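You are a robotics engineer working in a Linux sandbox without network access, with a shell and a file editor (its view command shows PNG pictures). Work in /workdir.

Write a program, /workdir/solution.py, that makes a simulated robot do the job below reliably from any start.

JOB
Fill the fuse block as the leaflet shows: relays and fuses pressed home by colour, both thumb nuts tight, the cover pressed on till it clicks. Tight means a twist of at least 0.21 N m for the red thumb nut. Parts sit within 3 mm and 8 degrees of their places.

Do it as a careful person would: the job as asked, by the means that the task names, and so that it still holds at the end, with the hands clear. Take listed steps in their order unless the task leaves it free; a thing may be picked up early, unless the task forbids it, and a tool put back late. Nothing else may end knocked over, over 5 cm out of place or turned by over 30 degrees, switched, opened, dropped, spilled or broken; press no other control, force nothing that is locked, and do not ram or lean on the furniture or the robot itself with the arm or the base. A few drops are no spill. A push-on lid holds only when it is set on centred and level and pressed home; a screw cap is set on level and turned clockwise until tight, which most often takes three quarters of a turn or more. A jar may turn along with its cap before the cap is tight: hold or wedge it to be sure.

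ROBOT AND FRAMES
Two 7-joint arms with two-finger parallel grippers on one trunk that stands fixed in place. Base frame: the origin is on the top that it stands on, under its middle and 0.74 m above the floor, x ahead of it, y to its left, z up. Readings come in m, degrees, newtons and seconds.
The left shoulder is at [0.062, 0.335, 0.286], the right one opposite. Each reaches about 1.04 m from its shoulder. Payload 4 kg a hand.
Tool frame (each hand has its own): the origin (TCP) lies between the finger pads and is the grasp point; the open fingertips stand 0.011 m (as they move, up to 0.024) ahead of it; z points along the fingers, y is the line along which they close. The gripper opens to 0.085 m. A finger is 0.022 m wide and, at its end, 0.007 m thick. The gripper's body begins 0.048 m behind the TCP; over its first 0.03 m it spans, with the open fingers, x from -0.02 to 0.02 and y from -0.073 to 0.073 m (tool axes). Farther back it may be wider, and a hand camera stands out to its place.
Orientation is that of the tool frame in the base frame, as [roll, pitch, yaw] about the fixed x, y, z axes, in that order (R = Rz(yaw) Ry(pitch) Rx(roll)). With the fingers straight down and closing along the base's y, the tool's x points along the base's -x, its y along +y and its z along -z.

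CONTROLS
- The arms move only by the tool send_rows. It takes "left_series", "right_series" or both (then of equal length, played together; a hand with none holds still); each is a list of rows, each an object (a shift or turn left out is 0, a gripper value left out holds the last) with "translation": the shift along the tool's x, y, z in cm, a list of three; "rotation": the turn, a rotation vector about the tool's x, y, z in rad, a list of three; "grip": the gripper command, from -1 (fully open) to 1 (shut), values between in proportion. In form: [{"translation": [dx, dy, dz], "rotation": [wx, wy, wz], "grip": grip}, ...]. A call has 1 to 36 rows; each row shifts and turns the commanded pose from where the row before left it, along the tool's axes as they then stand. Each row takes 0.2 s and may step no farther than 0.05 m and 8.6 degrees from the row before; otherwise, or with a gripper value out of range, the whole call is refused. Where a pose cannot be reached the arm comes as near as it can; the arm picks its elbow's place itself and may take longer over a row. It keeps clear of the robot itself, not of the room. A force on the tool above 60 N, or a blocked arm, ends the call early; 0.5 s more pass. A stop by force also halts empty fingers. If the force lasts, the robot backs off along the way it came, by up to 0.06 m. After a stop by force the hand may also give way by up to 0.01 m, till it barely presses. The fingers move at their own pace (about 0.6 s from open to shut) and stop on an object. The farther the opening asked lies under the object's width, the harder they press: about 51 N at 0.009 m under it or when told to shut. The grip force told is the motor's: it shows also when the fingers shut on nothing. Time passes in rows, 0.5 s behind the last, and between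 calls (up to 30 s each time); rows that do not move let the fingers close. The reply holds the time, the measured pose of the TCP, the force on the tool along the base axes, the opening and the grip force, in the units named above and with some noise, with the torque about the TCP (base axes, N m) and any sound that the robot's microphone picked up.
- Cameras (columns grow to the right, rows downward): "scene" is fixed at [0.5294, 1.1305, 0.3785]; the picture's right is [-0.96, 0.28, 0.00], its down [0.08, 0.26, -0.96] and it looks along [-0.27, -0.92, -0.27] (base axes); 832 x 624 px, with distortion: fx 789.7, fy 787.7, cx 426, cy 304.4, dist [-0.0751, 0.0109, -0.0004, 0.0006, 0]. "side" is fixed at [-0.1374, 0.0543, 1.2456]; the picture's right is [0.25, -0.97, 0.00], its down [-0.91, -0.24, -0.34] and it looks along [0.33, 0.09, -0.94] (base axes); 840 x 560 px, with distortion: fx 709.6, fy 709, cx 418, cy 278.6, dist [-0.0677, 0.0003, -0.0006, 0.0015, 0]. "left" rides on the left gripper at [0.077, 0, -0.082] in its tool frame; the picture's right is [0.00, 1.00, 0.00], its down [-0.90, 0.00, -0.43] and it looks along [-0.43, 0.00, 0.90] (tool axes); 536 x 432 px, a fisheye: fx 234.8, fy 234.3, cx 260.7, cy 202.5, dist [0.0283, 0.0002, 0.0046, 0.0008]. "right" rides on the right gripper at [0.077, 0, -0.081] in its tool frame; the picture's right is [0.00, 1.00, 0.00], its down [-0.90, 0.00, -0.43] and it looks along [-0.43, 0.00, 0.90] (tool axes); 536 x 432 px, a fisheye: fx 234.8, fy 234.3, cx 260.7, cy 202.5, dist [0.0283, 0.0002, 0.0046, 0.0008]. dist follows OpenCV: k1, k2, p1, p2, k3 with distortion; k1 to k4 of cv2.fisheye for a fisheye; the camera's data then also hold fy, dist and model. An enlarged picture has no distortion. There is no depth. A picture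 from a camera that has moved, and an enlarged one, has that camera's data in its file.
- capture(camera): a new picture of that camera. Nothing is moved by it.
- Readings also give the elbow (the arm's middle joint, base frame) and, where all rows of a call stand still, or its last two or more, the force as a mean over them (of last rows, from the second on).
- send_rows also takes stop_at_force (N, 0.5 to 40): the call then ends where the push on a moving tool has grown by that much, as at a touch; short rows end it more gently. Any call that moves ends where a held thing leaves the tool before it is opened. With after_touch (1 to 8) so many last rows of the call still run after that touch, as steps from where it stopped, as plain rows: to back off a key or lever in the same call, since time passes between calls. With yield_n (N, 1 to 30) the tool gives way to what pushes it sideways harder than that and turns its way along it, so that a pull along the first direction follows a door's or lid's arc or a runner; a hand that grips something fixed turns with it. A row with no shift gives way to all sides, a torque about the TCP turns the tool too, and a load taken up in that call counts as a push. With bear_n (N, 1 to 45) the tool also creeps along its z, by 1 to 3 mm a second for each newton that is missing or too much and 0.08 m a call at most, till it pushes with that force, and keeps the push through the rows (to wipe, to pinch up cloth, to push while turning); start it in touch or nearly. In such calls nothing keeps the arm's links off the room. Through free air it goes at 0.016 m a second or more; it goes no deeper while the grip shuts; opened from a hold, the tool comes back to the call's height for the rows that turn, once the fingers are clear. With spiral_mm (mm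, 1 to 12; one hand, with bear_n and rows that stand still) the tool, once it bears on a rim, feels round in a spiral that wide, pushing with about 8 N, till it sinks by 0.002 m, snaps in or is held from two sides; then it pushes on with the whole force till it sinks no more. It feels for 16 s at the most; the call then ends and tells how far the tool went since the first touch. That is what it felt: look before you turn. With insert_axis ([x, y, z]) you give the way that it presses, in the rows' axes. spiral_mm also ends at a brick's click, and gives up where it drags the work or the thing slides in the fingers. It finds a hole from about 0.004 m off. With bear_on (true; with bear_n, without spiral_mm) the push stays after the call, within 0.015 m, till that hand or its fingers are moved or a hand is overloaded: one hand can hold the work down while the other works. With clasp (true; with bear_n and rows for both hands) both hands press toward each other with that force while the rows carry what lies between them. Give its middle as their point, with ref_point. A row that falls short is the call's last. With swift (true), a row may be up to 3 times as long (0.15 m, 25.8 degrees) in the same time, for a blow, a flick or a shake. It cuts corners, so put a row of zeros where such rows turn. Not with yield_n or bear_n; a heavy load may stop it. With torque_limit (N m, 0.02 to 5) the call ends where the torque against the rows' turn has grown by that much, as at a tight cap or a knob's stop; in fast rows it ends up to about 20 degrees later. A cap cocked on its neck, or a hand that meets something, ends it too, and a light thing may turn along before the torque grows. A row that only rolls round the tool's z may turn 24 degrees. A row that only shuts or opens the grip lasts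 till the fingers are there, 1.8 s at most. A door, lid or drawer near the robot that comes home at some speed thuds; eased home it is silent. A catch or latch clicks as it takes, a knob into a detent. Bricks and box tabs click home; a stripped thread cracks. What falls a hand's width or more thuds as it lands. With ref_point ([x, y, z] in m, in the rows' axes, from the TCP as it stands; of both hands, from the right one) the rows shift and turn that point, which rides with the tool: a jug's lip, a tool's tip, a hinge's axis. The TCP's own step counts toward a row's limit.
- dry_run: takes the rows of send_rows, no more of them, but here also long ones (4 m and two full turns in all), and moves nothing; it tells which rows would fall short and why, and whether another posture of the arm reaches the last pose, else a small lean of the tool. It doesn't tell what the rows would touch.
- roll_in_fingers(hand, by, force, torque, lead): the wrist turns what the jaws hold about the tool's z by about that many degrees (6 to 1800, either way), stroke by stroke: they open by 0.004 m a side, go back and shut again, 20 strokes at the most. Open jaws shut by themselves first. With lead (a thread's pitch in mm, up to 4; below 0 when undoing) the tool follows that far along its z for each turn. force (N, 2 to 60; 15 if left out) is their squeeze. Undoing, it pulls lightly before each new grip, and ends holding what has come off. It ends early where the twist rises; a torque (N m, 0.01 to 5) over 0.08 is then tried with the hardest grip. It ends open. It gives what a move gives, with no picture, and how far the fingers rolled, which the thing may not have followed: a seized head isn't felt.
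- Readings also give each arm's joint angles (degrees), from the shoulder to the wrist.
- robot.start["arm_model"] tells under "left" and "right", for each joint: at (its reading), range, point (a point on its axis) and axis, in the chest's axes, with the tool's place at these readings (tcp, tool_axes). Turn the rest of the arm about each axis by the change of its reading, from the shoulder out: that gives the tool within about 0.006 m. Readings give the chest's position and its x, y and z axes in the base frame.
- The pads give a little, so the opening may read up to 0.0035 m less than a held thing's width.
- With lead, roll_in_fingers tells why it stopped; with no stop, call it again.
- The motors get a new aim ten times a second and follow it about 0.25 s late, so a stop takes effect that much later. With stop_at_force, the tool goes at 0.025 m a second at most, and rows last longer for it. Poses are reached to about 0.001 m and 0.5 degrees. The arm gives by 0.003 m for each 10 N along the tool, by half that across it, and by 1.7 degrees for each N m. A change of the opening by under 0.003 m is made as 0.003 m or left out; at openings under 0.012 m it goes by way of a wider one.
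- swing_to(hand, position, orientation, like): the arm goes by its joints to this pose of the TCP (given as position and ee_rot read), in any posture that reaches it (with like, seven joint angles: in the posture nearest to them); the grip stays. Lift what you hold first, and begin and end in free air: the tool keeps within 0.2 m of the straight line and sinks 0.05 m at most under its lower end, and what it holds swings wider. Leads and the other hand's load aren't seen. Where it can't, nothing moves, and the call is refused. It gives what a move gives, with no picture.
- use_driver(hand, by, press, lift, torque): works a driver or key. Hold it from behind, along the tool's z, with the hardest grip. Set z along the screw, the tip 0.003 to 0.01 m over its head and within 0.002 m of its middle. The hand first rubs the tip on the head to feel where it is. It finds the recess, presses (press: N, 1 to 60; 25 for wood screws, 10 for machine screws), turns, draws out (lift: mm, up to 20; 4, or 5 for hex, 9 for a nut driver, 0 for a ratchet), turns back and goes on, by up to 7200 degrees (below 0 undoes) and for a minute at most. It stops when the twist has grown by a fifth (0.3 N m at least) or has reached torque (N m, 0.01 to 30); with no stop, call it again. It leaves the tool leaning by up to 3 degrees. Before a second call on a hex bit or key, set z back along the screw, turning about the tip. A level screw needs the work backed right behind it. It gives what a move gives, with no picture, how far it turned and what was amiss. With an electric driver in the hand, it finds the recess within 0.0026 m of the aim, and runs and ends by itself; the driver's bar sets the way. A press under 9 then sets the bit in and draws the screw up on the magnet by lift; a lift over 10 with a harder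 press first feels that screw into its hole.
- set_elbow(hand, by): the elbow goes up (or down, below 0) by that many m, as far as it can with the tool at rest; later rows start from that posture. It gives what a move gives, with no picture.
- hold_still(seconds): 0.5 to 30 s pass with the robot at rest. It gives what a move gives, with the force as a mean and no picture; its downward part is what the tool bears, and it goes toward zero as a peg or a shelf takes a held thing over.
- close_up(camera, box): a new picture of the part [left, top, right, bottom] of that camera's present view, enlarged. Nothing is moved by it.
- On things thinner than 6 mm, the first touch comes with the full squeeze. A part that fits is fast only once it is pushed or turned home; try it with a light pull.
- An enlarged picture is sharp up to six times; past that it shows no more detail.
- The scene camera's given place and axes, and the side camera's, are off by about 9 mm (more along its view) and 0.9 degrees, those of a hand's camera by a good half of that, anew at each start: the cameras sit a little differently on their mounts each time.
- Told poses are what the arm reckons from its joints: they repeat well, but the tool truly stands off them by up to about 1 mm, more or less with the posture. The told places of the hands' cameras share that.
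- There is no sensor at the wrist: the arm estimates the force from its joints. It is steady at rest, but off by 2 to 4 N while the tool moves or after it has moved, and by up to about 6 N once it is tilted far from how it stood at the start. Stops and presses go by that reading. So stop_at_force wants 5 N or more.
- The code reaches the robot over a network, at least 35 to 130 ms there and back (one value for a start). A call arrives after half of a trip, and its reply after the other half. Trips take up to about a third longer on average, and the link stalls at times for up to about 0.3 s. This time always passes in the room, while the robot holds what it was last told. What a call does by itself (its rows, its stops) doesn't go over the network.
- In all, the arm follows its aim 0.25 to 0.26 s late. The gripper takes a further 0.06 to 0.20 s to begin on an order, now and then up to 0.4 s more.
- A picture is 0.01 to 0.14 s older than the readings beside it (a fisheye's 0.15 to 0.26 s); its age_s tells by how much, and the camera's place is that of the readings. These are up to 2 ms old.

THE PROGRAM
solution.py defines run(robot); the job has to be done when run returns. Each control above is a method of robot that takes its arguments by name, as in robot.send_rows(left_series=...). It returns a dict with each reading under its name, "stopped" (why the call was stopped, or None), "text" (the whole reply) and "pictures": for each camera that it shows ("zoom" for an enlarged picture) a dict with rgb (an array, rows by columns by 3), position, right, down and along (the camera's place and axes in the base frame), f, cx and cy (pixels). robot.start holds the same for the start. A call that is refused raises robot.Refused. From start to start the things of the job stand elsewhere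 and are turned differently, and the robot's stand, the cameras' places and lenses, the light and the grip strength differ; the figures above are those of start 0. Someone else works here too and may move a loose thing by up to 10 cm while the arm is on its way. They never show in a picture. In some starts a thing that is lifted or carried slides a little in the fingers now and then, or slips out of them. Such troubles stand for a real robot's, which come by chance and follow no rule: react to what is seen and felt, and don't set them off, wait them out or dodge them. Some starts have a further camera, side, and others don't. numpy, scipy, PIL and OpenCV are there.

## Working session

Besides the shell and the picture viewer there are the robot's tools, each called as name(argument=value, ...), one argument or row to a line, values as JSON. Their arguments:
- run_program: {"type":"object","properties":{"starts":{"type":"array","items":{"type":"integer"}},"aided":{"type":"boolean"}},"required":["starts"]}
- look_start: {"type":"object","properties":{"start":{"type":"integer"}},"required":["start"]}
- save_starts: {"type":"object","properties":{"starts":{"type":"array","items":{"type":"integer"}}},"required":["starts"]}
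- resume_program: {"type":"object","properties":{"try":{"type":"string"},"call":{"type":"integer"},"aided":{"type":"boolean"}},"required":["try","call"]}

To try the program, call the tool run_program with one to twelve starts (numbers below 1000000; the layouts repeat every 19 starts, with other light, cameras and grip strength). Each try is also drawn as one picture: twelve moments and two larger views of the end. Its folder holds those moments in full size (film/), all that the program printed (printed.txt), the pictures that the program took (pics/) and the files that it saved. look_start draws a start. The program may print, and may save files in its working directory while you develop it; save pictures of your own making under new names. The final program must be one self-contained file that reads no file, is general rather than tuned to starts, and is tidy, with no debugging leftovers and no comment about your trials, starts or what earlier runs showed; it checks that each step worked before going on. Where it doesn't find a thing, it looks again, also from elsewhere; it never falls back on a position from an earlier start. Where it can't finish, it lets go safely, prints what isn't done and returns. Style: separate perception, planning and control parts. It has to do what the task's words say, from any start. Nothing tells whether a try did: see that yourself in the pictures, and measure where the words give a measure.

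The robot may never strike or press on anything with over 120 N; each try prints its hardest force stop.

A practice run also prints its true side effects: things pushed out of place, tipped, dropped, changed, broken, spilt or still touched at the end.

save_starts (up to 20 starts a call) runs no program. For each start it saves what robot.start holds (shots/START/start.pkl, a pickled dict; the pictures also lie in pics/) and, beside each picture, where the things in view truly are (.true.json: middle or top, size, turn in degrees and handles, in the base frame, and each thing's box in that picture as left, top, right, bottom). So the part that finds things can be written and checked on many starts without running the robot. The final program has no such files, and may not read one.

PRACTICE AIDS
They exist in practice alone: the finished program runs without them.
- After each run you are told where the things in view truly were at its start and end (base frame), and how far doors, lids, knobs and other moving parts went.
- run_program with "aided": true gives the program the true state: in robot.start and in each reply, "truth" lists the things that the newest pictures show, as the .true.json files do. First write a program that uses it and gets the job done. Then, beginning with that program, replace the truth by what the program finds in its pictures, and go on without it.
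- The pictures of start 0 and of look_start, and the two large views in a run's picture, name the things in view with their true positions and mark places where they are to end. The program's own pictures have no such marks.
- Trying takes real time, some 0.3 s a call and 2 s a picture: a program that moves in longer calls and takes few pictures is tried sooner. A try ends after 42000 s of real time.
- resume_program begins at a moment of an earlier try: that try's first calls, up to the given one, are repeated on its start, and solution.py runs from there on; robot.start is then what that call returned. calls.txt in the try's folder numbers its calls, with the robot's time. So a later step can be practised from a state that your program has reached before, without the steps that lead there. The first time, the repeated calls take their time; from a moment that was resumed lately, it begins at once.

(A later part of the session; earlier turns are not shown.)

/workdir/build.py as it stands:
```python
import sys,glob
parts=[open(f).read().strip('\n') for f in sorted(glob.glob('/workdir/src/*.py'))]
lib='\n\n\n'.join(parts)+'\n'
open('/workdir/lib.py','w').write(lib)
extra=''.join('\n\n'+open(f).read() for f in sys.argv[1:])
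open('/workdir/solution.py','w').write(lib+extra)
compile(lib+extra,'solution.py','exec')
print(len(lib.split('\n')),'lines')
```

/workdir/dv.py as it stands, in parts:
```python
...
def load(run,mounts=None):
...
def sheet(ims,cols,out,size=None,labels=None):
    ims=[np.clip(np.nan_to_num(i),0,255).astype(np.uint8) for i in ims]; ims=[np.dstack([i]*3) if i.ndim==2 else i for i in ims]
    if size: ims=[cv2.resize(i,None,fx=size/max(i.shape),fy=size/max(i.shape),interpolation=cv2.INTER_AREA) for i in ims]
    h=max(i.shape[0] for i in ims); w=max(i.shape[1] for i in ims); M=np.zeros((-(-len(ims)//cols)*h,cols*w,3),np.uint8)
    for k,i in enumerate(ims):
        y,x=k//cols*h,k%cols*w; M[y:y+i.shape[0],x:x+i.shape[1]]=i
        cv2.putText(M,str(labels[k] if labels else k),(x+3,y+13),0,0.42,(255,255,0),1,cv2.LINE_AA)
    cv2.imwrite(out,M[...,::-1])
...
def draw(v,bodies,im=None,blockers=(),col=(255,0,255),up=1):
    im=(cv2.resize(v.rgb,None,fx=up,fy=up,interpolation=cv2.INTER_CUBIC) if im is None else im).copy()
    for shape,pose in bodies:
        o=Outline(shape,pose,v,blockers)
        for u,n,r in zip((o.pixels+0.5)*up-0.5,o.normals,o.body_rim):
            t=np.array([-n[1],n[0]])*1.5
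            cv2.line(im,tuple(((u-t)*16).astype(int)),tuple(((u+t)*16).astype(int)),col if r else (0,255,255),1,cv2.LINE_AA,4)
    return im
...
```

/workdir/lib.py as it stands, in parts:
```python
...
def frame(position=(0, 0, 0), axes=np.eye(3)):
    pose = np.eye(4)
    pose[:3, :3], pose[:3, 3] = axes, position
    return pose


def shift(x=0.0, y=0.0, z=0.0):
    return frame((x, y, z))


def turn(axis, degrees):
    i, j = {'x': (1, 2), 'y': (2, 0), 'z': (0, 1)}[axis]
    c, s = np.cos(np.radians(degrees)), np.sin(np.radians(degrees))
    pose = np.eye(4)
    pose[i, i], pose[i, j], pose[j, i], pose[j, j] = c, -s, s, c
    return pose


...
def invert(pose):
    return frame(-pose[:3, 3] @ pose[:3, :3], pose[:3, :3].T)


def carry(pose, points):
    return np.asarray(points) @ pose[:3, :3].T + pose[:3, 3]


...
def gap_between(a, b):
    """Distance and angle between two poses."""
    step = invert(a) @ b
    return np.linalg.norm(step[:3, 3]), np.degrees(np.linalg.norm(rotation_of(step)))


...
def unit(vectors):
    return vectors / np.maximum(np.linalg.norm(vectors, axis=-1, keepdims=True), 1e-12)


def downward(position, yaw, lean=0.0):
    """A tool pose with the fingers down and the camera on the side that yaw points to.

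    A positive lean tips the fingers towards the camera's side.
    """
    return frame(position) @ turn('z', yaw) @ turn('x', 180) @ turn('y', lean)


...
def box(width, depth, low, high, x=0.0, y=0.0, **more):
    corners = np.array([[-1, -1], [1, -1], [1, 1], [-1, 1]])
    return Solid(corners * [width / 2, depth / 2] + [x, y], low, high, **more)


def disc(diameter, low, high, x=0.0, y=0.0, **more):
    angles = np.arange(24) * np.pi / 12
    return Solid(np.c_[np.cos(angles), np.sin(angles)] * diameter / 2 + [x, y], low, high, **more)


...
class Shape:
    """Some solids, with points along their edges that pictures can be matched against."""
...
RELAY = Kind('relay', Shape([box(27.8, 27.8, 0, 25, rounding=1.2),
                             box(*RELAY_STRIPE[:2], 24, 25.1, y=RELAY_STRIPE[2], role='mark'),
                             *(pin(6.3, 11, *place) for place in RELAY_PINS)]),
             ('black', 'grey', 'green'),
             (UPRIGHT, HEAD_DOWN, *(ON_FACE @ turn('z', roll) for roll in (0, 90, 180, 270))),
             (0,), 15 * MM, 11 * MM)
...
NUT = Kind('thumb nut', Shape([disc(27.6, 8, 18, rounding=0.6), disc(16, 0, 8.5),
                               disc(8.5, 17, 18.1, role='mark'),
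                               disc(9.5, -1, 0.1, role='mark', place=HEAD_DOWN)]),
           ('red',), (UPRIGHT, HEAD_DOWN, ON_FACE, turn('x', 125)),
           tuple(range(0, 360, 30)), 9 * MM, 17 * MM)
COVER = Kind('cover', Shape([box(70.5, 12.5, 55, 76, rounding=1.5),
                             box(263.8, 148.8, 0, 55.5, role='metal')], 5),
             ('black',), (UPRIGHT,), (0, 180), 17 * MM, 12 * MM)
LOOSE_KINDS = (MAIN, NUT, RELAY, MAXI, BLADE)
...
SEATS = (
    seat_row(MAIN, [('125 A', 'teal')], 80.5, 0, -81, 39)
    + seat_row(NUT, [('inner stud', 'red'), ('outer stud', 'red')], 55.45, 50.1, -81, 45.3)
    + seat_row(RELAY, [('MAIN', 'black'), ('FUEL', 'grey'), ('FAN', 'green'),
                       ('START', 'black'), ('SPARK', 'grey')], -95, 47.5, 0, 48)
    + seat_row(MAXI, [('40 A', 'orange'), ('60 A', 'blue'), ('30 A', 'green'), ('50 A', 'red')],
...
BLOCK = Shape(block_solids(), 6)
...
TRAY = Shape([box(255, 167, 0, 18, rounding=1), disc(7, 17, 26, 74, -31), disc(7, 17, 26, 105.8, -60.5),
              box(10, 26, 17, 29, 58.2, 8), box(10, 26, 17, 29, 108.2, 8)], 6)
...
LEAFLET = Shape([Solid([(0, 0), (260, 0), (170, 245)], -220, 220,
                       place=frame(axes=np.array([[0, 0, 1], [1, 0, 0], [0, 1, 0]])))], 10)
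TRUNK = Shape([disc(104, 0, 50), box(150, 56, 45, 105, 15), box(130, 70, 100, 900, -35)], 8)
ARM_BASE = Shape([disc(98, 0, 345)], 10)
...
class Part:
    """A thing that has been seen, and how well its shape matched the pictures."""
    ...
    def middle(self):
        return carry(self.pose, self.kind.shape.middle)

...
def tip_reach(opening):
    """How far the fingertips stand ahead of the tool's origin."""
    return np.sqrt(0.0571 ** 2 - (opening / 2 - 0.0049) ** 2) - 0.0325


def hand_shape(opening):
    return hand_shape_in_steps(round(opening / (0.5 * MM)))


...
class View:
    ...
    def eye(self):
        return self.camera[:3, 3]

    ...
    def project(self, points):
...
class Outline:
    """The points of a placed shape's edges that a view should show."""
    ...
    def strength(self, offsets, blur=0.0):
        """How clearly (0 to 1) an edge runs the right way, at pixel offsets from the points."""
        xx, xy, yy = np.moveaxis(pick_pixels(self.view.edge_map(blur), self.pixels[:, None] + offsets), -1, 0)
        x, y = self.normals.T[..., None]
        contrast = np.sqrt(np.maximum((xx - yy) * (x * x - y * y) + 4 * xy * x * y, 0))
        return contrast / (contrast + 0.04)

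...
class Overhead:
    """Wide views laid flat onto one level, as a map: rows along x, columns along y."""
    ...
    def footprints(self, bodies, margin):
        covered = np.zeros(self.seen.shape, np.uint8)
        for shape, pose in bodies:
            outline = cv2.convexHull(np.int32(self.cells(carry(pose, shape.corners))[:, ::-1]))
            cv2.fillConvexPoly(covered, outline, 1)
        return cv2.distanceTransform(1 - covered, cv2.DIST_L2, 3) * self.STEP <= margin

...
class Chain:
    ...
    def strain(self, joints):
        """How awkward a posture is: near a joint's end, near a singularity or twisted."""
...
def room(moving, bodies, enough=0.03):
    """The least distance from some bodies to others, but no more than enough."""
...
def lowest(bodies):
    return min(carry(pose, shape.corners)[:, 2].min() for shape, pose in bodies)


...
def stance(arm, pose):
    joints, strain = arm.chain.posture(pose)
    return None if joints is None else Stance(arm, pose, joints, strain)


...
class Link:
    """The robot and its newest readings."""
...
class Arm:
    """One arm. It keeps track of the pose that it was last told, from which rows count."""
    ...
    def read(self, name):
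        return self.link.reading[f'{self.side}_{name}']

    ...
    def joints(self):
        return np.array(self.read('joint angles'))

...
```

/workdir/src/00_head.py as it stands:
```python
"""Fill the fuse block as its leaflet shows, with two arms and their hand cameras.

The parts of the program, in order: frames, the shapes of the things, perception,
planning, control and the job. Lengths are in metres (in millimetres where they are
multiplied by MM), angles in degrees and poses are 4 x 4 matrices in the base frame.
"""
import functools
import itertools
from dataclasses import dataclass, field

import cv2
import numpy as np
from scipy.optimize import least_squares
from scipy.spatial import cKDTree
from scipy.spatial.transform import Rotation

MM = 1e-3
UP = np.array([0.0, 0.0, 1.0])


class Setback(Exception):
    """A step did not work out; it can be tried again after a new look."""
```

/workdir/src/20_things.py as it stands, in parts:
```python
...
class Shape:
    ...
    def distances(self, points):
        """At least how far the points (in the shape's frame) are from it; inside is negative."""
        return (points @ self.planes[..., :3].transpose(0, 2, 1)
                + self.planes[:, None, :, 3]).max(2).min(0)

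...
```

View /workdir/v/a.png

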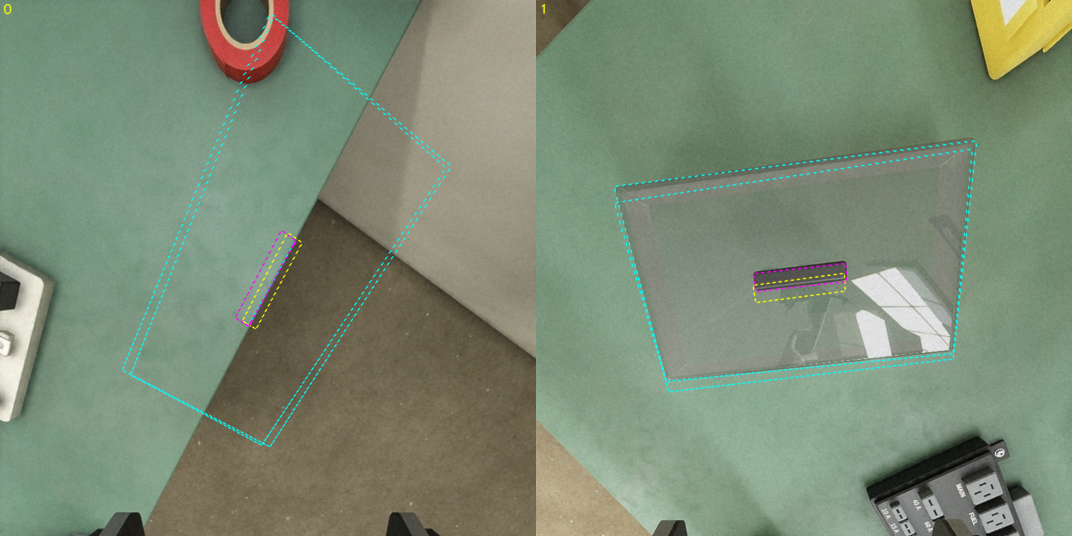

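```bash
cd /workdir && cat > src/44_grips.py <<'E'
# ======================================================================================
# Planning: grips, and how a part gets from where it lies to its seat
# ======================================================================================

HOVER = 70 * MM
PAD_WIDTH = 22 * MM


@dataclass(eq=False)
class Grip:
    """How the jaws take a part: the tool's pose in the part's frame."""
    pose: np.ndarray
    width: float
    cost: float = 0.0
    play: float = 8 * MM

    @property
    def opening(self):
        return self.width + self.play


def grip_round(shape, tips, cost=0.0, play=8 * MM):
    """The grip with the fingertips at a pose in a shape's frame, centred on what is between the pads."""
    x, y, z = carry(invert(tips), shape.skeleton).T
    held = y[(np.abs(x) < PAD_WIDTH / 2) & (z < -0.3 * MM)]
    if len(held) < 6 or np.ptp(held) > 0.07:
        return None
    return Grip(tips @ shift(y=(held.min() + held.max()) / 2, z=-tip_reach(np.ptp(held))), np.ptp(held), cost, play)


@functools.cache
def fitting_grips(kind):
    """The grips from above with which a part can be put into its seat."""
    yaws = {NUT: range(0, 360, 30), RELAY: range(0, 360, 90)}.get(kind, (0, 180))
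    leans = {NUT: (0,), COVER: (0, 12, -12, 24, -24, 36, -36)}.get(kind, (0, 10, -10, 20, -20))
    grips = []
    for yaw, lean, share in itertools.product(yaws, leans, (1, 0.7)):
        depth, slope = share * kind.hold_depth, np.radians(abs(lean))
        corner = np.sign(lean) * min(PAD_WIDTH / 2, depth / 2 / max(np.tan(slope), 0.01))
        tips = (downward([0, 0, kind.shape.high[2] - depth], yaw) @ shift(x=-corner)
                @ turn('y', lean) @ shift(x=np.sign(lean) * PAD_WIDTH / 2))
        grips.append(grip_round(kind.shape, tips, abs(lean) / 3 + 5 * (1 - share)))
    return grips


def lifting_grips(part):
    """The grips with which a part can be lifted from the way it lies."""
    shape, grips = part.kind.shape, []
    corners = carry(part.pose, shape.corners)
    low, high = corners[:, 2].min(), corners[:, 2].max()
    if part.kind is not NUT:
        closings = [(axis, 6.0 * (number == 2)) for number, axis in enumerate(part.pose[:3, :3].T) if abs(axis[2]) < 0.6]
    elif abs(part.pose[2, 2]) > 0.95:
        closings = [(turn('z', heading)[:3, 0], 0.0) for heading in range(0, 180, 30)]
    else:
        closings = [(unit(np.cross(UP, part.pose[:3, 2])), 0.0)]
    levels = [(0.8 * MM if high - low < 12 * MM else 0.2 * (high - low), 0), (0.62 * (high - low), 1 + 8 * (high - low < 12 * MM))]
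    for (closing, dear), (level, shallow), side, offset, lean in itertools.product(
            closings, levels, (1, -1), (0, 6, -6, 11.6, -11.6), (0, 15, -15, 30, -30, 45, -45)):
        across = side * unit(closing * [1, 1, abs(closing[2]) > 0.09])
        down = unit(across[2] * across - UP)
        tips = frame(part.middle, np.c_[np.cross(across, down), across, down])
        depth = (corners - part.middle) @ down
        pivot = np.sign(lean) * PAD_WIDTH / 2
        tips = (tips @ shift(x=offset * MM - pivot * min(1, (high - low) / PAD_WIDTH / np.tan(np.radians(abs(lean) + 1))),
                             z=depth.max() - level) @ turn('y', lean) @ shift(x=pivot))
        cost = dear + shallow + abs(offset) / 8 + abs(lean) / 6
        grips += [grip_round(shape, invert(part.pose) @ tips, cost + extra, play * MM) for play, extra in ((8, 0), (4, 5))]
    return [grip for grip in grips if grip]


def above(pose, height):
    """A tool pose drawn up, but not along the line on which the jaws close."""
    return frame(height * unit(UP - pose[2, 1] * pose[:3, 1])) @ pose


def backed(pose, distance):
    return pose @ shift(z=-distance)


def cheapest(options, rest_of_cost, limit=np.inf):
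    """The option of least total cost and that cost; the rest is only worked out where it matters.

    options: pairs of a first cost and an option.
    """
    best = None
    for cost, option in sorted(options, key=lambda pair: pair[0]):
        if cost >= limit:
            break
        total = cost + rest_of_cost(option)
        if total < limit:
            best, limit = option, total
    return best, limit if best is not None else np.inf


@dataclass
class Pick:
    """An arm takes up a part, in order to 'fit' it, 'pass' it to the other hand or 'move' it."""
    arm: 'Arm'
    part: Part
    grip: Grip
    purpose: str

    @property
    def pose(self):
        return self.part.pose @ self.grip.pose


class Planner:
    """Chooses arms and grips. Costs are in the units of a posture's strain."""
    DETOURS = {'fit': 0.0, 'pass': 9.0, 'move': 30.0}

    def __init__(self, arms, scene):
        self.arms, self.scene = arms, scene
        self.failures = []      # tool poses at which a step went wrong

    def posture_cost(self, arm, pose, start):
        """The cost of the postures for a short straight way to a pose."""
        first = stance(arm, start)
        last = first and stance(arm, pose)
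        if not last or np.abs(first.joints - last.joints).max() > 40:
            return np.inf
        gaps = [gap_between(pose, failure) for failure in self.failures]
        return max(first.strain, last.strain) + first.travel / 90 + 6 * sum(d < 8 * MM and a < 8 for d, a in gaps)

    @staticmethod
    def crowding(grip, pose, withdrawn, bodies, held=()):
        """The cost of the tight places on the open hand's way to a pose."""
        way = [(hand_shape(grip.opening), withdrawn(pose, gap * MM)) for gap in (0, 3, 15, 35, 60)]
        shut = [(hand_shape(grip.width), pose)]
        if lowest(shut + way) < 0.4 * MM or room(shut + way[:1], bodies, MM) < 0.4 * MM or room(way[:1], held, MM) < 0.3 * MM:
            return np.inf
        least = room(way[1:], bodies, 3 * MM)
        return 2 * (3 - least / MM) if least > 0.4 * MM else np.inf

    def seating(self, arm, seat, grip):
        """The pose in the block's frame in which an arm with that grip seats a part, and its cost."""
        def tool(pose):
            return self.scene.block @ pose @ grip.pose

        def first_cost(pose):
            cost = self.posture_cost(arm, tool(pose), above(tool(pose), HOVER))
            return cost + abs(stance(arm, tool(pose)).joints[6]) / 40 if seat.kind is NUT and cost < np.inf else cost

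        poses = [seat.pose @ turn('z', twin) for twin in seat.kind.twins]
        bodies = self.scene.bodies(loose=False) if seat.kind is COVER else self.scene.bodies()
        return cheapest([(first_cost(pose), pose) for pose in poses],
                        lambda pose: self.crowding(Grip(grip.pose, grip.width, play=5 * MM), tool(pose), above, bodies))

    def fitting_ways(self, seat):
        """For each arm, the grips with which it can fill a seat, and what each costs."""
        grips = fitting_grips(seat.kind)
        if seat.kind is NUT:
            costs = {arm: self.seating(arm, seat, grips[0])[1] for arm in self.arms}
            ways = {arm: [(grip.cost + costs[arm], grip) for grip in grips] for arm in self.arms}
        else:
            ways = {arm: [(grip.cost + self.seating(arm, seat, grip)[1], grip) for grip in grips] for arm in self.arms}
        return {arm: [way for way in options if way[0] < np.inf] for arm, options in ways.items()}

    def pick_for(self, seat):
        """The best way to take up one of the loose parts that belong in a seat."""
        parts, ways = self.scene.loose_for(seat), self.fitting_ways(seat)
        best, cost = self.useful_pick(parts, ways)
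        if cost > self.DETOURS['move']:
            picks = [Pick(arm, part, grip, 'move') for part in parts for grip in lifting_grips(part) for arm in self.arms]
            move, _ = cheapest([(self.DETOURS['move'] + pick.grip.cost, pick) for pick in picks], self.pick_cost, cost)
            best = move or best
        if best is None:
            raise Setback(f'no grip is free on the {seat.colour} {seat.kind.name}')
        return best

    def pick_cost(self, pick):
        cost = self.posture_cost(pick.arm, pick.pose, above(pick.pose, HOVER))
        if cost == np.inf:
            return cost
        return cost + self.crowding(pick.grip, pick.pose, above, self.scene.bodies(without=pick.part), [pick.part.body])

    def useful_pick(self, parts, ways):
        """The best pick after which the part can be fitted, straight away or by the other hand."""
        options = [(cost, Pick(arm, part, grip, 'fit')) for part in parts if part.pose[2, 2] > 0.8
                   for arm in self.arms for cost, grip in ways[arm]]
        best, limit = cheapest(options, self.pick_cost)
        options = [(self.DETOURS['pass'] + grip.cost + min(cost for cost, _ in ways[arm.partner]), Pick(arm, part, grip, 'pass'))
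                   for part in parts if limit > self.DETOURS['pass'] and part.pose[2, 2] <= 0.8
                   for grip in lifting_grips(part) for arm in self.arms if ways[arm.partner]]
        passing, cost = cheapest(options, lambda pick: self.passing_cost(pick, ways[pick.arm.partner]), limit)
        return (passing, cost) if passing else (best, limit)

    def passing_cost(self, pick, ways):
        head_room = self.taker_grips(pick.grip, ways)
        if not head_room or (cost := self.pick_cost(pick)) == np.inf:
            return np.inf
        return cost + self.meeting(pick.arm, pick.grip, head_room)[1] - min(cost for cost, _ in ways)

    @staticmethod
    def taker_grips(giving, ways):
        """Those of the other hand's fitting grips that the giving hand leaves room for."""
        giver = [(hand_shape(giving.width), giving.pose), (hand_shape(giving.opening), giving.pose)]
        return [(cost, grip) for cost, grip in ways if grip.pose[:3, 2] @ giving.pose[:3, 2] < 0.4
                and room([(hand_shape(grip.opening), grip.pose)], giver, MM) > 0.7 * MM
                and room([(hand_shape(grip.width), grip.pose)], giver, MM) > 0.7 * MM]

    def meeting(self, giver, giving, ways):
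        """Where the giving hand best holds a part out to the other one: its tool's pose, and the cost."""
        options = []
        for cost, grip in sorted(ways, key=lambda way: way[0])[:6]:
            inward = unit(grip.pose[:3, 2] - giving.pose[:3, 2]) * giver.outward
            total = giving.pose[:3, 2] + grip.pose[:3, 2]
            down = unit(total) if np.linalg.norm(total) > 0.3 else unit(np.cross(inward, giving.pose[:3, 1]))
            axes = np.array([np.cross(inward, -down), inward, -down])
            for x, z, roll in itertools.product((0.34, 0.42), (0.13, 0.19), range(0, 360, 30) if np.linalg.norm(total) < 0.3 else (0, 25, -25)):
                part = shift(x, 0, z) @ turn('y', roll) @ frame(axes=axes)
                options.append((cost + 30 * (z - 0.13) + (abs(roll) == 25), (part, grip)))
        best, cost = cheapest(options, lambda option: self.meeting_cost(giver, giving, *option))
        return (best[0] @ giving.pose if best else None), cost

    def meeting_cost(self, giver, giving, part, taking):
        hands = [(giver, giving), (giver.partner, taking)]
        cost = sum(self.posture_cost(arm, part @ grip.pose, backed(part @ grip.pose, HOVER)) for arm, grip in hands)
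        bodies = [(hand_shape(grip.opening), backed(part @ grip.pose, gap)) for _, grip in hands for gap in (0, HOVER)]
        return cost if cost < np.inf and min(lowest(bodies), room(bodies, self.scene.bodies())) > 25 * MM else np.inf

    def resting_place(self, arm, load, grip, seat=None):
        """A tool pose at which to set a part down on the bare bench; with a seat, so that it can go on there."""
        ways, options = seat and self.fitting_ways(seat), []
        poses = [attitude @ turn('z', twin) for attitude in load.kind.attitudes for twin in load.kind.twins[:2]]
        poses = [pose for pose in poses[::2] if (pose @ grip.pose)[2, 2] < -0.6]
        for spot in self.scene.free_spots(load.kind.shape.radius)[:25]:
            for pose in poses:
                low = lowest([(load.kind.shape, pose), (hand_shape(grip.width), pose @ grip.pose)])
                part = Part(load.kind, load.colour, shift(*spot, 0.7 * MM - low) @ pose)
                cost = 20 * np.linalg.norm(spot - arm.pose[:2, 3]) + 10 * (1 + (pose @ grip.pose)[2, 2])
                options.append((cost, Pick(arm, part, grip, 'move')))

        def rest_of_cost(place):
            cost = self.pick_cost(place)
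            return cost if cost == np.inf or not seat or self.useful_pick([place.part], ways)[1] < self.DETOURS['move'] else np.inf

        for _, place in sorted(options, key=lambda pair: pair[0]):
            if rest_of_cost(place) < 8:
                return place
        raise Setback(f'there is no place to set the {load} down')
E
cat > src/39_scene.py <<'E'
# ======================================================================================
# Perception: what is known to be where
# ======================================================================================

@dataclass
class Scene:
    fixtures: list                                  # the robot's own feet, the leaflet and clutter
    block: np.ndarray = None
    tray: np.ndarray = None
    loose: list = field(default_factory=list)       # the cover too
    fitted: dict = field(default_factory=dict)      # parts by their seats
    bench: Overhead = None

    def bodies(self, without=None, loose=True):
        large = [(shape, pose) for shape, pose in ((BLOCK, self.block), (TRAY, self.tray)) if pose is not None]
        parts = [*self.fitted.values(), *(self.loose if loose else ())]
        return self.fixtures + large + [part.body for part in parts if part is not without]

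    def loose_for(self, seat):
        return [part for part in self.loose if part.kind is seat.kind and part.colour == seat.colour]

    def lacking(self):
        """The kinds and colours of which fewer parts are known than the empty seats need."""
        needed = Counter((seat.kind, seat.colour) for seat in SEATS if seat not in self.fitted)
        return needed - Counter((part.kind, part.colour) for part in self.loose)

    def free_spots(self, radius):
        """Places on the bare bench with room around a thing of that radius, the most central first."""
        bare = self.bench.bench & ~self.bench.footprints(self.bodies(), 0)
        space = cv2.distanceTransform(np.uint8(bare), cv2.DIST_L2, 3) * Overhead.STEP
        cells = np.argwhere(space[::12, ::12] > radius + 25 * MM) * 12
        spots = self.bench.place(cells)
        return spots[np.argsort(np.linalg.norm(spots - [0.3, 0], axis=1) - np.minimum(space[tuple(cells.T)], radius + 0.05))]
E
sed -i 's/^from dataclasses/from collections import Counter\nfrom dataclasses/' src/00_head.py
python build.py
cat > dev/plan.py <<'E'
from dv import *
import sys,time,os,types
from multiprocessing import Pool
class FakeRobot:
    Refused=RuntimeError
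    def __init__(s,n): s.start=pickle.load(open(f'shots/{n}/start.pkl','rb'))
KINDS={k.name:k for k in LOOSE_KINDS+(COVER,)}
def world(n):
    d=pickle.load(open(f'scenes/{n}.pkl','rb')); link=Link(FakeRobot(n)); L=Arm(link,'left'); R=Arm(link,'right'); L.partner,R.partner=R,L
    sc=Scene([(TRUNK,np.eye(4))]+[(ARM_BASE,shift(*a.chain.shoulder[:2])) for a in (L,R)]+[(LEAFLET,d['leaf'])]+d['clutter'],d['block'],d['tray'])
    sc.loose=[Part(KINDS[k],c,p) for k,c,p in d['parts']]; sc.bench=d.get('bench')
    return L,R,sc
def job(n):
    L,R,sc=world(n); P=Planner([L,R],sc); out=[]; T=time.time()
    for seat in SEATS:
        t0=time.time()
        try:
            p=P.pick_for(seat); lean=np.degrees(np.arccos(-p.pose[2,2]))
            c=P.useful_pick(sc.loose_for(seat),P.fitting_ways(seat))[1] if '-c' in sys.argv else 0
            s=f"{seat.kind.name[:2]}:{p.arm.side[0].upper()}{p.purpose[0]}"+(f"/{lean:.0f}" if lean>3 else '')+(f"(c{c:.0f})" if c>16 else '')
            if p.purpose=='move': s+=str(p.part.middle[:2].round(2))
            sc.loose.remove(p.part)
        except Setback as e: s=f'[{seat.colour} {seat.kind.name} NONE {[q.middle[:2].round(2) for q in sc.loose_for(seat)]}]'
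        if time.time()-t0>6: s+=f'<{time.time()-t0:.0f}s>'
        out.append(s); sc.fitted[seat]=Part(seat.kind,seat.colour,sc.block@seat.pose)
    print(n,' '.join(out),'%.0fs'%(time.time()-T),flush=True)
if __name__=='__main__':
    ns=[int(a) for a in sys.argv[1:] if a.isdigit()] or sorted(int(f[7:-4]) for f in glob.glob('scenes/*.pkl'))
    with Pool(2) as P: P.map(job,ns,1)
E
./py dev/det.py > /dev/null; time ./py dev/plan.py 0 2
```

```text
1690 lines
2 ma:Rf th:Lf th:Lf re:Rf re:Rf re:Rf re:Lf re:Rf ma:Rf ma:Rf ma:Rf ma:Rf bl:Lp<7s> bl:Lp bl:Rf bl:Lp<8s> bl:Lm[0.36 0.04]<20s> bl:Rp<6s> co:Lf 53s
0 ma:Lf/20 th:Lf th:Lp<386s> re:Rf re:Rf re:Lf re:Lp<10s> re:Rp<25s> ma:Rf ma:Rf ma:Rf ma:Rf bl:Lp bl:Lp bl:Lp bl:Rp<10s> bl:Lp bl:Lp co:Lf 453s/workdir/dev/plan.py:18: RuntimeWarning: invalid value encountered in arccos
  p=P.pick_for(seat); lean=np.degrees(np.arccos(-p.pose[2,2]))
/workdir/dev/plan.py:18: RuntimeWarning: invalid value encountered in arccos
  p=P.pick_for(seat); lean=np.degrees(np.arccos(-p.pose[2,2]))

real	7m33.838s
user	8m17.845s
sys	0m0.905s
```

```bash
cd /workdir && ./py - <<'E'
import sys; sys.path.insert(0,'dev')
from plan import *
import cProfile,pstats
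L,R,sc=world(0); P=Planner([L,R],sc)
h=hand_shape(0.02); print(len(h.skeleton),h.planes.shape,len(BLOCK.skeleton),BLOCK.planes.shape,len(NUT.shape.skeleton))
pr=cProfile.Profile(); pr.enable(); p=P.pick_for(SEATS[15]); pr.disable()
pstats.Stats(pr).sort_stats('cumtime').print_stats(18)
E
```

```text
3040 (12, 26, 4) 2232 (24, 26, 4) 552
         2639495 function calls (2638929 primitive calls) in 9.589 seconds

   Ordered by: cumulative time
   List reduced from 184 to 18 due to restriction <18>

   ncalls  tottime  percall  cumtime  percall filename:lineno(function)
        1    0.000    0.000    9.590    9.590 /workdir/lib.py:1452(pick_for)
    52/42    0.001    0.000    9.378    0.223 /workdir/lib.py:1373(cheapest)
        1    0.001    0.001    9.089    9.089 /workdir/lib.py:1470(useful_pick)
      318    0.001    0.000    9.027    0.028 /workdir/lib.py:1478(<lambda>)
      318    0.001    0.000    9.026    0.028 /workdir/lib.py:1481(passing_cost)
     5804    1.231    0.000    7.753    0.001 /workdir/lib.py:1163(room)
      318    0.023    0.000    6.855    0.022 /workdir/lib.py:1487(taker_grips)
    22593    1.294    0.000    3.896    0.000 /workdir/lib.py:180(distances)
   178048    3.848    0.000    3.848    0.000 {method 'reduce' of 'numpy.ufunc' objects}
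    27596    0.015    0.000    2.541    0.000 {method 'max' of 'numpy.ndarray' objects}
       10    0.002    0.000    2.054    0.205 /workdir/lib.py:1495(meeting)
      348    0.001    0.000    2.042    0.006 /workdir/lib.py:1506(<lambda>)
      348    0.005    0.000    2.041    0.006 /workdir/lib.py:1509(meeting_cost)
      808    0.003    0.000    1.278    0.002 /workdir/lib.py:1409(posture_cost)
     1481    0.003    0.000    1.269    0.001 /workdir/lib.py:1201(stance)
     1481    0.009    0.000    1.266    0.001 /workdir/lib.py:1139(posture)
```

```bash
cd /workdir && python - <<'E'
p='src/20_things.py'; s=open(p).read()
s=s.replace('''        return (points @ self.planes[..., :3].transpose(0, 2, 1)
                + self.planes[:, None, :, 3]).max(2).min(0)''','''        return (self.planes[..., :3] @ points.T + self.planes[..., 3:]).max(1).min(0)''')
open(p,'w').write(s)
p='src/44_grips.py'; s=open(p).read()
a=s.index("        options = [(self.DETOURS['pass'] + grip.cost"); b=s.index("    def meeting(")
s=s[:a]+'''        options = [(self.DETOURS['pass'] + grip.cost + ways[arm.partner][0][0], Pick(arm, part, grip, 'pass'))
                   for part in parts if limit > self.DETOURS['pass'] and part.pose[2, 2] <= 0.8
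                   for grip in lifting_grips(part) for arm in self.arms if ways[arm.partner] and grip.cost < 8]
        passing, cost = cheapest(options, lambda pick: self.passing_cost(pick, ways[pick.arm.partner]), limit)
        return (passing, cost) if passing else (best, limit)

    def passing_cost(self, pick, ways):
        shallow = fitting_grips(pick.part.kind)[1::2]
        if not any(leaves_room(pick.grip, grip) for grip in shallow if grip.pose[2, 2] < -0.999):
            return np.inf
        cost = self.pick_cost(pick)
        taking = (dear for dear, grip in ways if cost < np.inf and leaves_room(pick.grip, grip))
        return cost + next(taking, np.inf) - ways[0][0]

'''+s[b:]
s=s.replace('''def above(pose, height):''','''def leaves_room(giving, taking):
    """Whether the other hand can take a part with its grip while one hand holds it."""
    return taking.pose[:3, 2] @ giving.pose[:3, 2] < 0.4 and all(
        room([(hand_shape(first), giving.pose)], [(hand_shape(second), taking.pose)], MM) > 0.7 * MM
        for first, second in ((giving.width, taking.width), (giving.width, taking.opening), (giving.opening, taking.width)))


def above(pose, height):''')
s=s.replace('''        return {arm: [way for way in options if way[0] < np.inf] for arm, options in ways.items()}''','''        return {arm: sorted((way for way in ways[arm] if way[0] < np.inf), key=lambda way: way[0]) for arm in ways}''')
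s=s.replace('''        for cost, grip in sorted(ways, key=lambda way: way[0])[:6]:''','''        for cost, grip in itertools.islice((way for way in ways if leaves_room(giving, way[1])), 4):''')
s=s.replace('''        if cost >= limit:
            break
        total''','''        if cost >= limit - 1.5 * (best is not None):
            break
        total''')
s=s.replace('"""The option of least total cost and that cost;','"""An option of nearly the least total cost, and that cost;')
open(p,'w').write(s)
p='dev/plan.py'; s=open(p).read()
s=s.replace("np.arccos(-p.pose[2,2])","np.arccos(min(1,-p.pose[2,2]))")
s=s.replace("            if p.purpose=='move'","            if p.purpose=='pass':\n                m,c=P.meeting(p.arm,p.grip,P.fitting_ways(seat)[p.arm.partner]); s+=f'm{c:.0f}'\n            if p.purpose=='move'")
open(p,'w').write(s)
E
python build.py; time ./py dev/plan.py -c
```

```text
1690 lines
2 ma:Rf th:Lf th:Lf re:Rf re:Rf re:Rf re:Rf re:Rf ma:Rf ma:Rf ma:Rf ma:Rf bl:Lm/15(cinf)[ 0.09 -0.05] bl:Lpm5 bl:Rf bl:Lm(cinf)[0.28 0.03] bl:Lm(cinf)[0.36 0.04] bl:Rp(c18)m9 co:Lf 22s
0 ma:Lf/20 th:Lf th:Lpm5 re:Rf re:Rf re:Rf re:Lpm4 re:Rpm4 ma:Rf ma:Rf ma:Rf ma:Rf bl:Lpm5 bl:Lpm4 bl:Lpm5 bl:Rp(c22)m15 bl:Lpm5 bl:Lpm5 co:Lf 27s
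3 ma:Rf th:Lf th:Lf re:Lf re:Rf re:Rf re:Lf re:Rpm6 ma:Rf/10 ma:Rf ma:Rf ma:Rf bl:Rf bl:Lpm6 bl:Lpm5 bl:Rm/15(cinf)[0.13 0.03] bl:Rp(c24)m16 bl:Lpm5 co:Lf 22s
4 ma:Lf/10 th:Rf th:Lf re:Lf re:Lf re:Lpm4 re:Lpm4 re:Rpm5 ma:Rf/10 ma:Rf ma:Rf ma:Rf bl:Lp(c17)m9 bl:Rf bl:Rf bl:Rf bl:Lm(cinf)[ 0.09 -0.09] bl:Rf co:Lf 20s
5 ma:Rf th:Rf th:Lf re:Lf re:Rf re:Lf re:Rpm4 re:Rpm6 ma:Rf/10 ma:Rf ma:Rf ma:Rf bl:Rf bl:Rf bl:Lpm6 bl:Rf bl:Rp(c23)m14 bl:Rf co:Lf 20s
6 ma:Lf/10 th:Lf th:Lf re:Rf re:Rf re:Rf re:Lpm4 re:Rpm4 ma:Rf ma:Lpm2 ma:Rf ma:Rf [red blade fuse NONE [array([0.08, 0.  ])]] bl:Lpm6 bl:Lm(cinf)[-0.   -0.09] bl:Rp(c25)m16 bl:Rm/15(cinf)[0.13 0.06] bl:Rf co:Lf/12 23s
7 ma:Lf/20 th:Rf th:Lf re:Lf re:Lf re:Lf re:Rpm4 re:Rpm4 ma:Rf/10 ma:Rf ma:Rf ma:Rf bl:Lm/15(cinf)[ 0.13 -0.03] bl:Rm(cinf)[0.15 0.09] bl:Lm(cinf)[ 0.1 -0.1] bl:Rm/15(cinf)[0.1  0.08] [blue blade fuse NONE [array([ 0.08, -0.03])]] bl:Rf co:Lf 22s
8 ma:Lf/10 th:Rf th:Lf re:Rpm5 re:Lpm3 re:Lpm4 re:Lpm3 re:Rpm5 ma:Rf/10 ma:Lp/15(c24)m5 ma:Rf ma:Rf bl:Rf bl:Rf bl:Rf bl:Lp(c24)m5 bl:Rm/45(cinf)[0.25 0.09] bl:Lm(cinf)[ 0.22 -0.07] co:Lf 25s
9 ma:Lf/20 th:Rf th:Lpm4 re:Lpm4 re:Lpm3 re:Lpm2 re:Lpm2 re:Lpm3 ma:Rf ma:Lpm3 ma:Rf/10 ma:Rf bl:Lm(cinf)[ 0.13 -0.08] bl:Rm(cinf)[0.2  0.08] bl:Rf/20 bl:Lm/45(cinf)[ 0.13 -0.02] bl:Rf/10 bl:Rf co:Lf/24 22s
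10 ma:Rf th:Lf th:Lpm6 re:Lf re:Lf/7 re:Lf re:Lf re:Rpm4 ma:Rf/10 ma:Rm(cinf)[0.22 0.22] ma:Rf ma:Rf bl:Rm/30(cinf)[0.13 0.  ] bl:Rf bl:Lm/15(cinf)[ 0.11 -0.05] bl:Rp(c30)m17 bl:Lp(c23)m6 bl:Lpm6 co:Lf 27s
11 ma:Rf th:Lf th:Lpm3 re:Lf re:Rf re:Rf re:Rf re:Lpm2 ma:Rf/10 ma:Rf ma:Rf ma:Rf bl:Rf bl:Rf bl:Lm(cinf)[ 0.08 -0.1 ] bl:Rm(cinf)[0.32 0.09] bl:Lp(c20)m5 bl:Lpm4 co:Lf 24s
12 ma:Rf th:Lf th:Lf re:Lf re:Rf re:Lf re:Lf re:Rpm6 ma:Rf/10 ma:Rf ma:Rf ma:Rf bl:Lp(c21)m9 bl:Lpm6 bl:Lm/45(cinf)[0.1  0.01] bl:Rm(cinf)[0.22 0.15] bl:Rp(c23)m16 bl:Rf co:Rf 26s
real	2m30.282s
user	4m36.582s
sys	0m0.203s
```

```bash
cd /workdir && ./py - <<'E'
import sys; sys.path.insert(0,'dev')
from det import *
ims=[]
for r in ('012_start25','012_start26','012_start28'):
    V,d=load(r); c=np.array([0.07,0,0.03])
    vs=sorted([v for v in V if v.tag=='tile'],key=lambda v:np.abs(v.project(c)-268).max())[:2]
    for v in vs: ims.append(draw(v,[(TRUNK,np.eye(4))])); print(v.side,v.eye)
sheet(ims,3,'v/a.png')
im=[cv2.imread(f'shots/{n}/pics/'+sorted(f for f in os.listdir(f'shots/{n}/pics') if f.endswith('scene.png'))[0])[...,::-1] for n in (6,7)]
sheet(im,2,'v/b.png')
E
```

```text
right [0.05 0.14 0.34]
right [0.05 0.22 0.36]
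right [0.11 0.19 0.33]
right [ 0.05 -0.1   0.36]
right [0.05 0.18 0.34]
right [ 0.05 -0.12  0.35]
```

View /workdir/v/a.png

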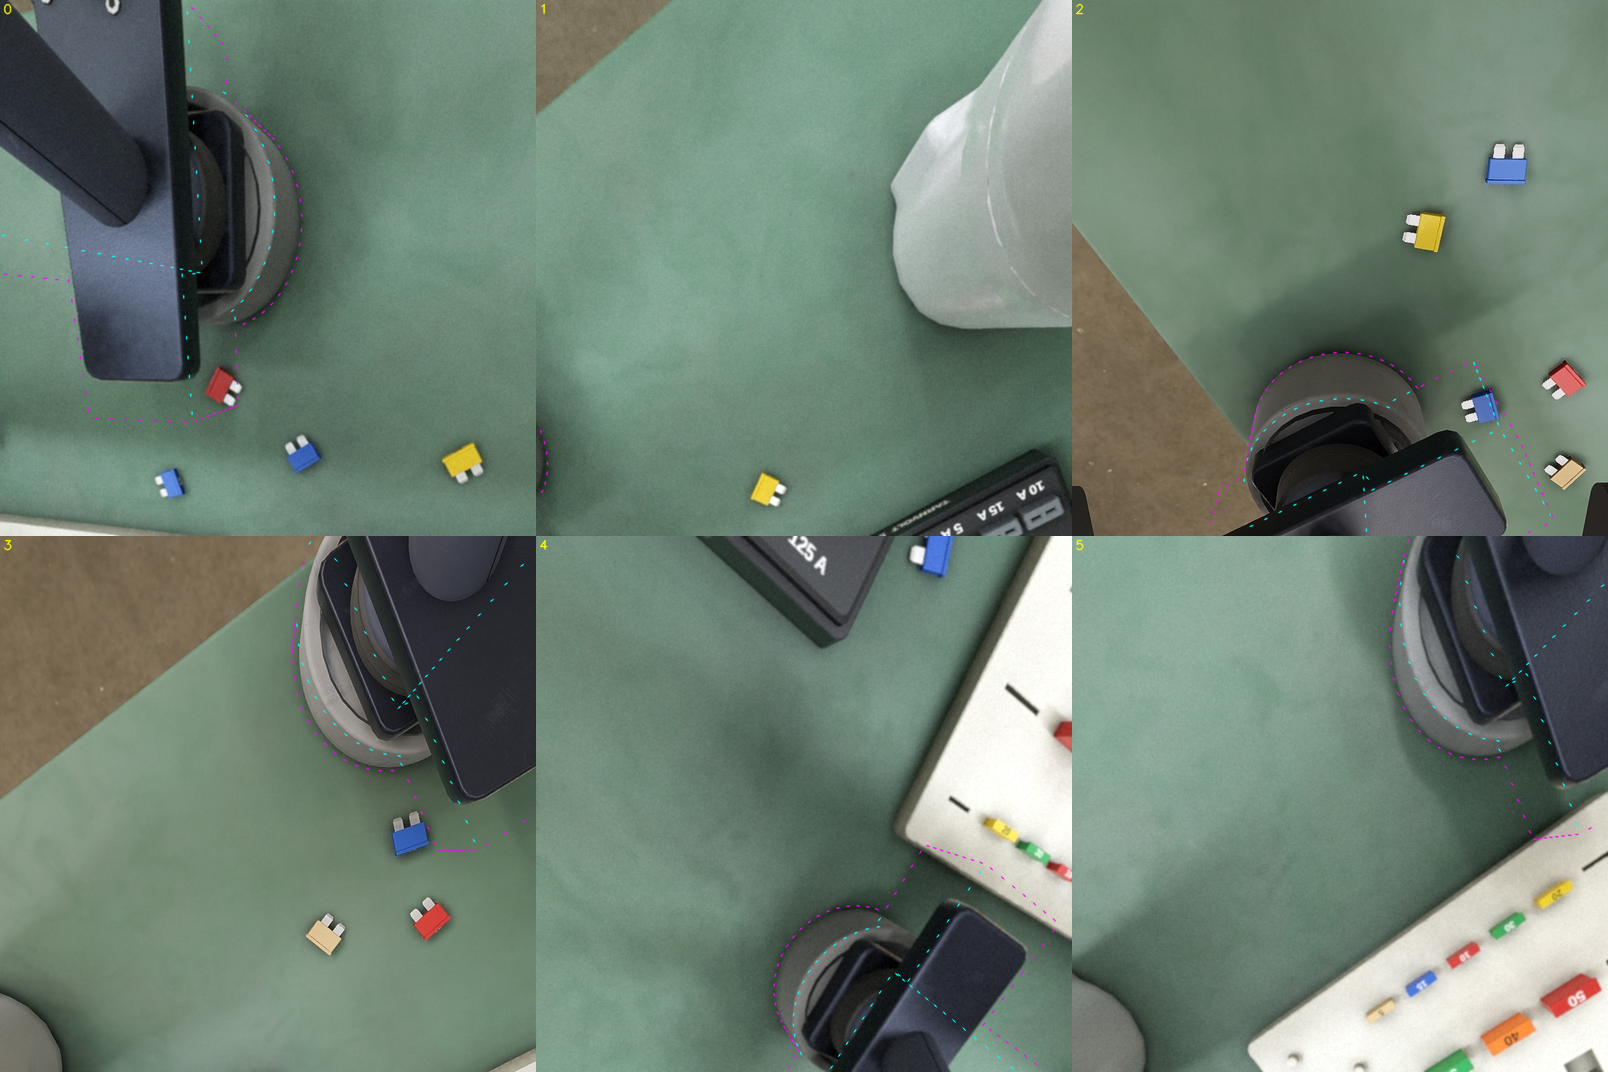

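View /workdir/v/b.png

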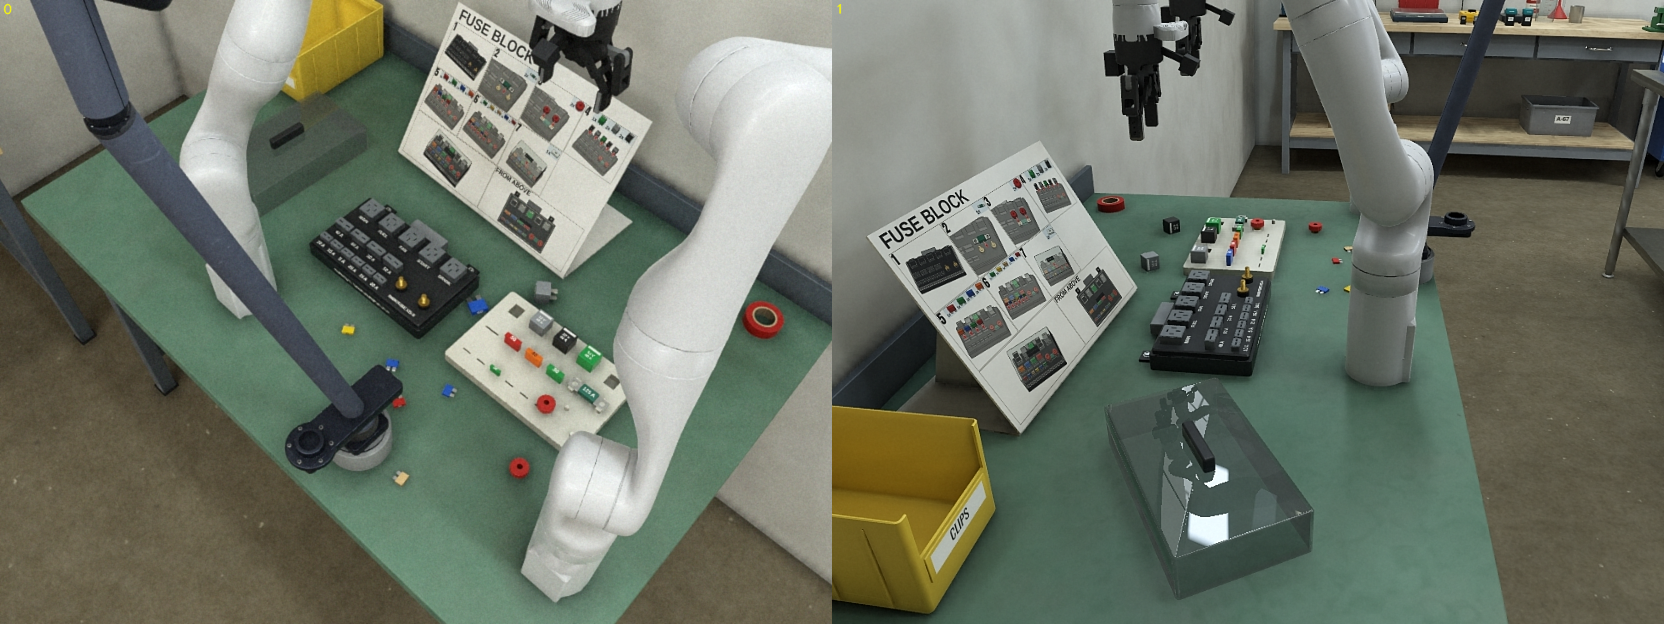

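```bash
cd /workdir && ./py - <<'E'
import sys; sys.path.insert(0,'dev')
from det import *
from scipy.optimize import minimize
VS=[]
for r in ('012_start25','012_start26','012_start28','012_start19','012_start21'):
    V,d=load(r); c=np.array([0.04,0,0.09])
    VS+=[v for v in V if v.tag=='tile' and np.abs(v.project(c)-268).max()<260]
print(len(VS),[v.eye.round(2) for v in VS])
def cost(x):
    sh=Shape([box(x[0]+60,x[1],x[2],x[3],(x[0]-60)/2)],4); t=0
    for v in VS:
        o=Outline(sh,np.eye(4),v,v.hands); keep=o.points[:,0]>-0.05
        t+=(o.weights*keep)@o.strength(np.zeros((len(o.points),1,2)),blur)[:,0]/max((o.weights*keep).sum(),1)
    return -t
best=None
for z in (80,90,100,110):
    x=[85,52,z-12,z]
    for blur in (6,3,1.5): r=minimize(cost,x,method='Powell',options=dict(xtol=0.01,maxiter=4)); x=r.x
    print(x,r.fun)
    if best is None or r.fun<best[1]: best=x,r.fun
x=best[0]
sh=Shape([box(x[0]+60,x[1],x[2],x[3],(x[0]-60)/2),disc(100,0,40)],3)
sheet([draw(v,[(sh,np.eye(4))]) for v in VS[:6]],3,'v/a.png')
E
```

```text
7 [array([0.05, 0.14, 0.34]), array([ 0.05, -0.1 ,  0.36]), array([0.11, 0.19, 0.33]), array([ 0.05, -0.12,  0.35]), array([0.05, 0.18, 0.34]), array([0.05, 0.14, 0.34]), array([0.04, 0.13, 0.34])]
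[ 72.6   51.46 104.49 104.78] -5.371793700515686
[ 72.62  51.39 104.41 104.84] -5.371724507797925Traceback (most recent call last):
  File "<stdin>", line 18, in <module>
    res = _minimize_powell(fun, x0, args, callback, bounds, **options)
    fval, x, direc1 = _linesearch_powell(func, x, direc1,
                      ~~~~~~~~~~~~~~~~~~^^^^^^^^^^^^^^^^^
                                         tol=xtol * 100,
                                         ^^^^^^^^^^^^^^^
                                         lower_bound=lower_bound,
                                         ^^^^^^^^^^^^^^^^^^^^^^^^
                                         upper_bound=upper_bound,
                                         ^^^^^^^^^^^^^^^^^^^^^^^^
                                         fval=fval)
                                         ^^^^^^^^^^
    res = _recover_from_bracket_error(_minimize_scalar_brent,
                                      myfunc, None, tuple(), xtol=tol)
    res = solver(fun, bracket, args, **options)
    brent.optimize()
    ~~~~~~~~~~~~~~^^
    xa, xb, xc, fa, fb, fc, funcalls = self.get_bracket_info()
                                       ~~~~~~~~~~~~~~~~~~~~~^^
    xa, xb, xc, fa, fb, fc, funcalls = bracket(func, args=args)
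                                       ~~~~~~~^^^^^^^^^^^^^^^^^
    fw = func(*((w,) + args))
    return func(p + alpha*xi)
    fx = function(np.copy(x), *(wrapper_args + args))
  File "<stdin>", line 13, in cost
  File "/workdir/lib.py", line 515, in strength
    xx, xy, yy = np.moveaxis(pick_pixels(self.view.edge_map(blur), self.pixels[:, None] + offsets), -1, 0)
                             ~~~~~~~~~~~^^^^^^^^^^^^^^^^^^^^^^^^^^^^^^^^^^^^^^^^^^^^^^^^^^^^^^^^^^
  File "/workdir/lib.py", line 460, in pick_pixels
    values = cv2.remap(image, grid, None, cv2.INTER_LINEAR, borderMode=cv2.BORDER_REPLICATE)
cv2.error: OpenCV(4.12.0) /io/opencv/modules/imgproc/src/imgwarp.cpp:1703: error: (-215:Assertion failed) !_map1.empty() in function 'remap'
```

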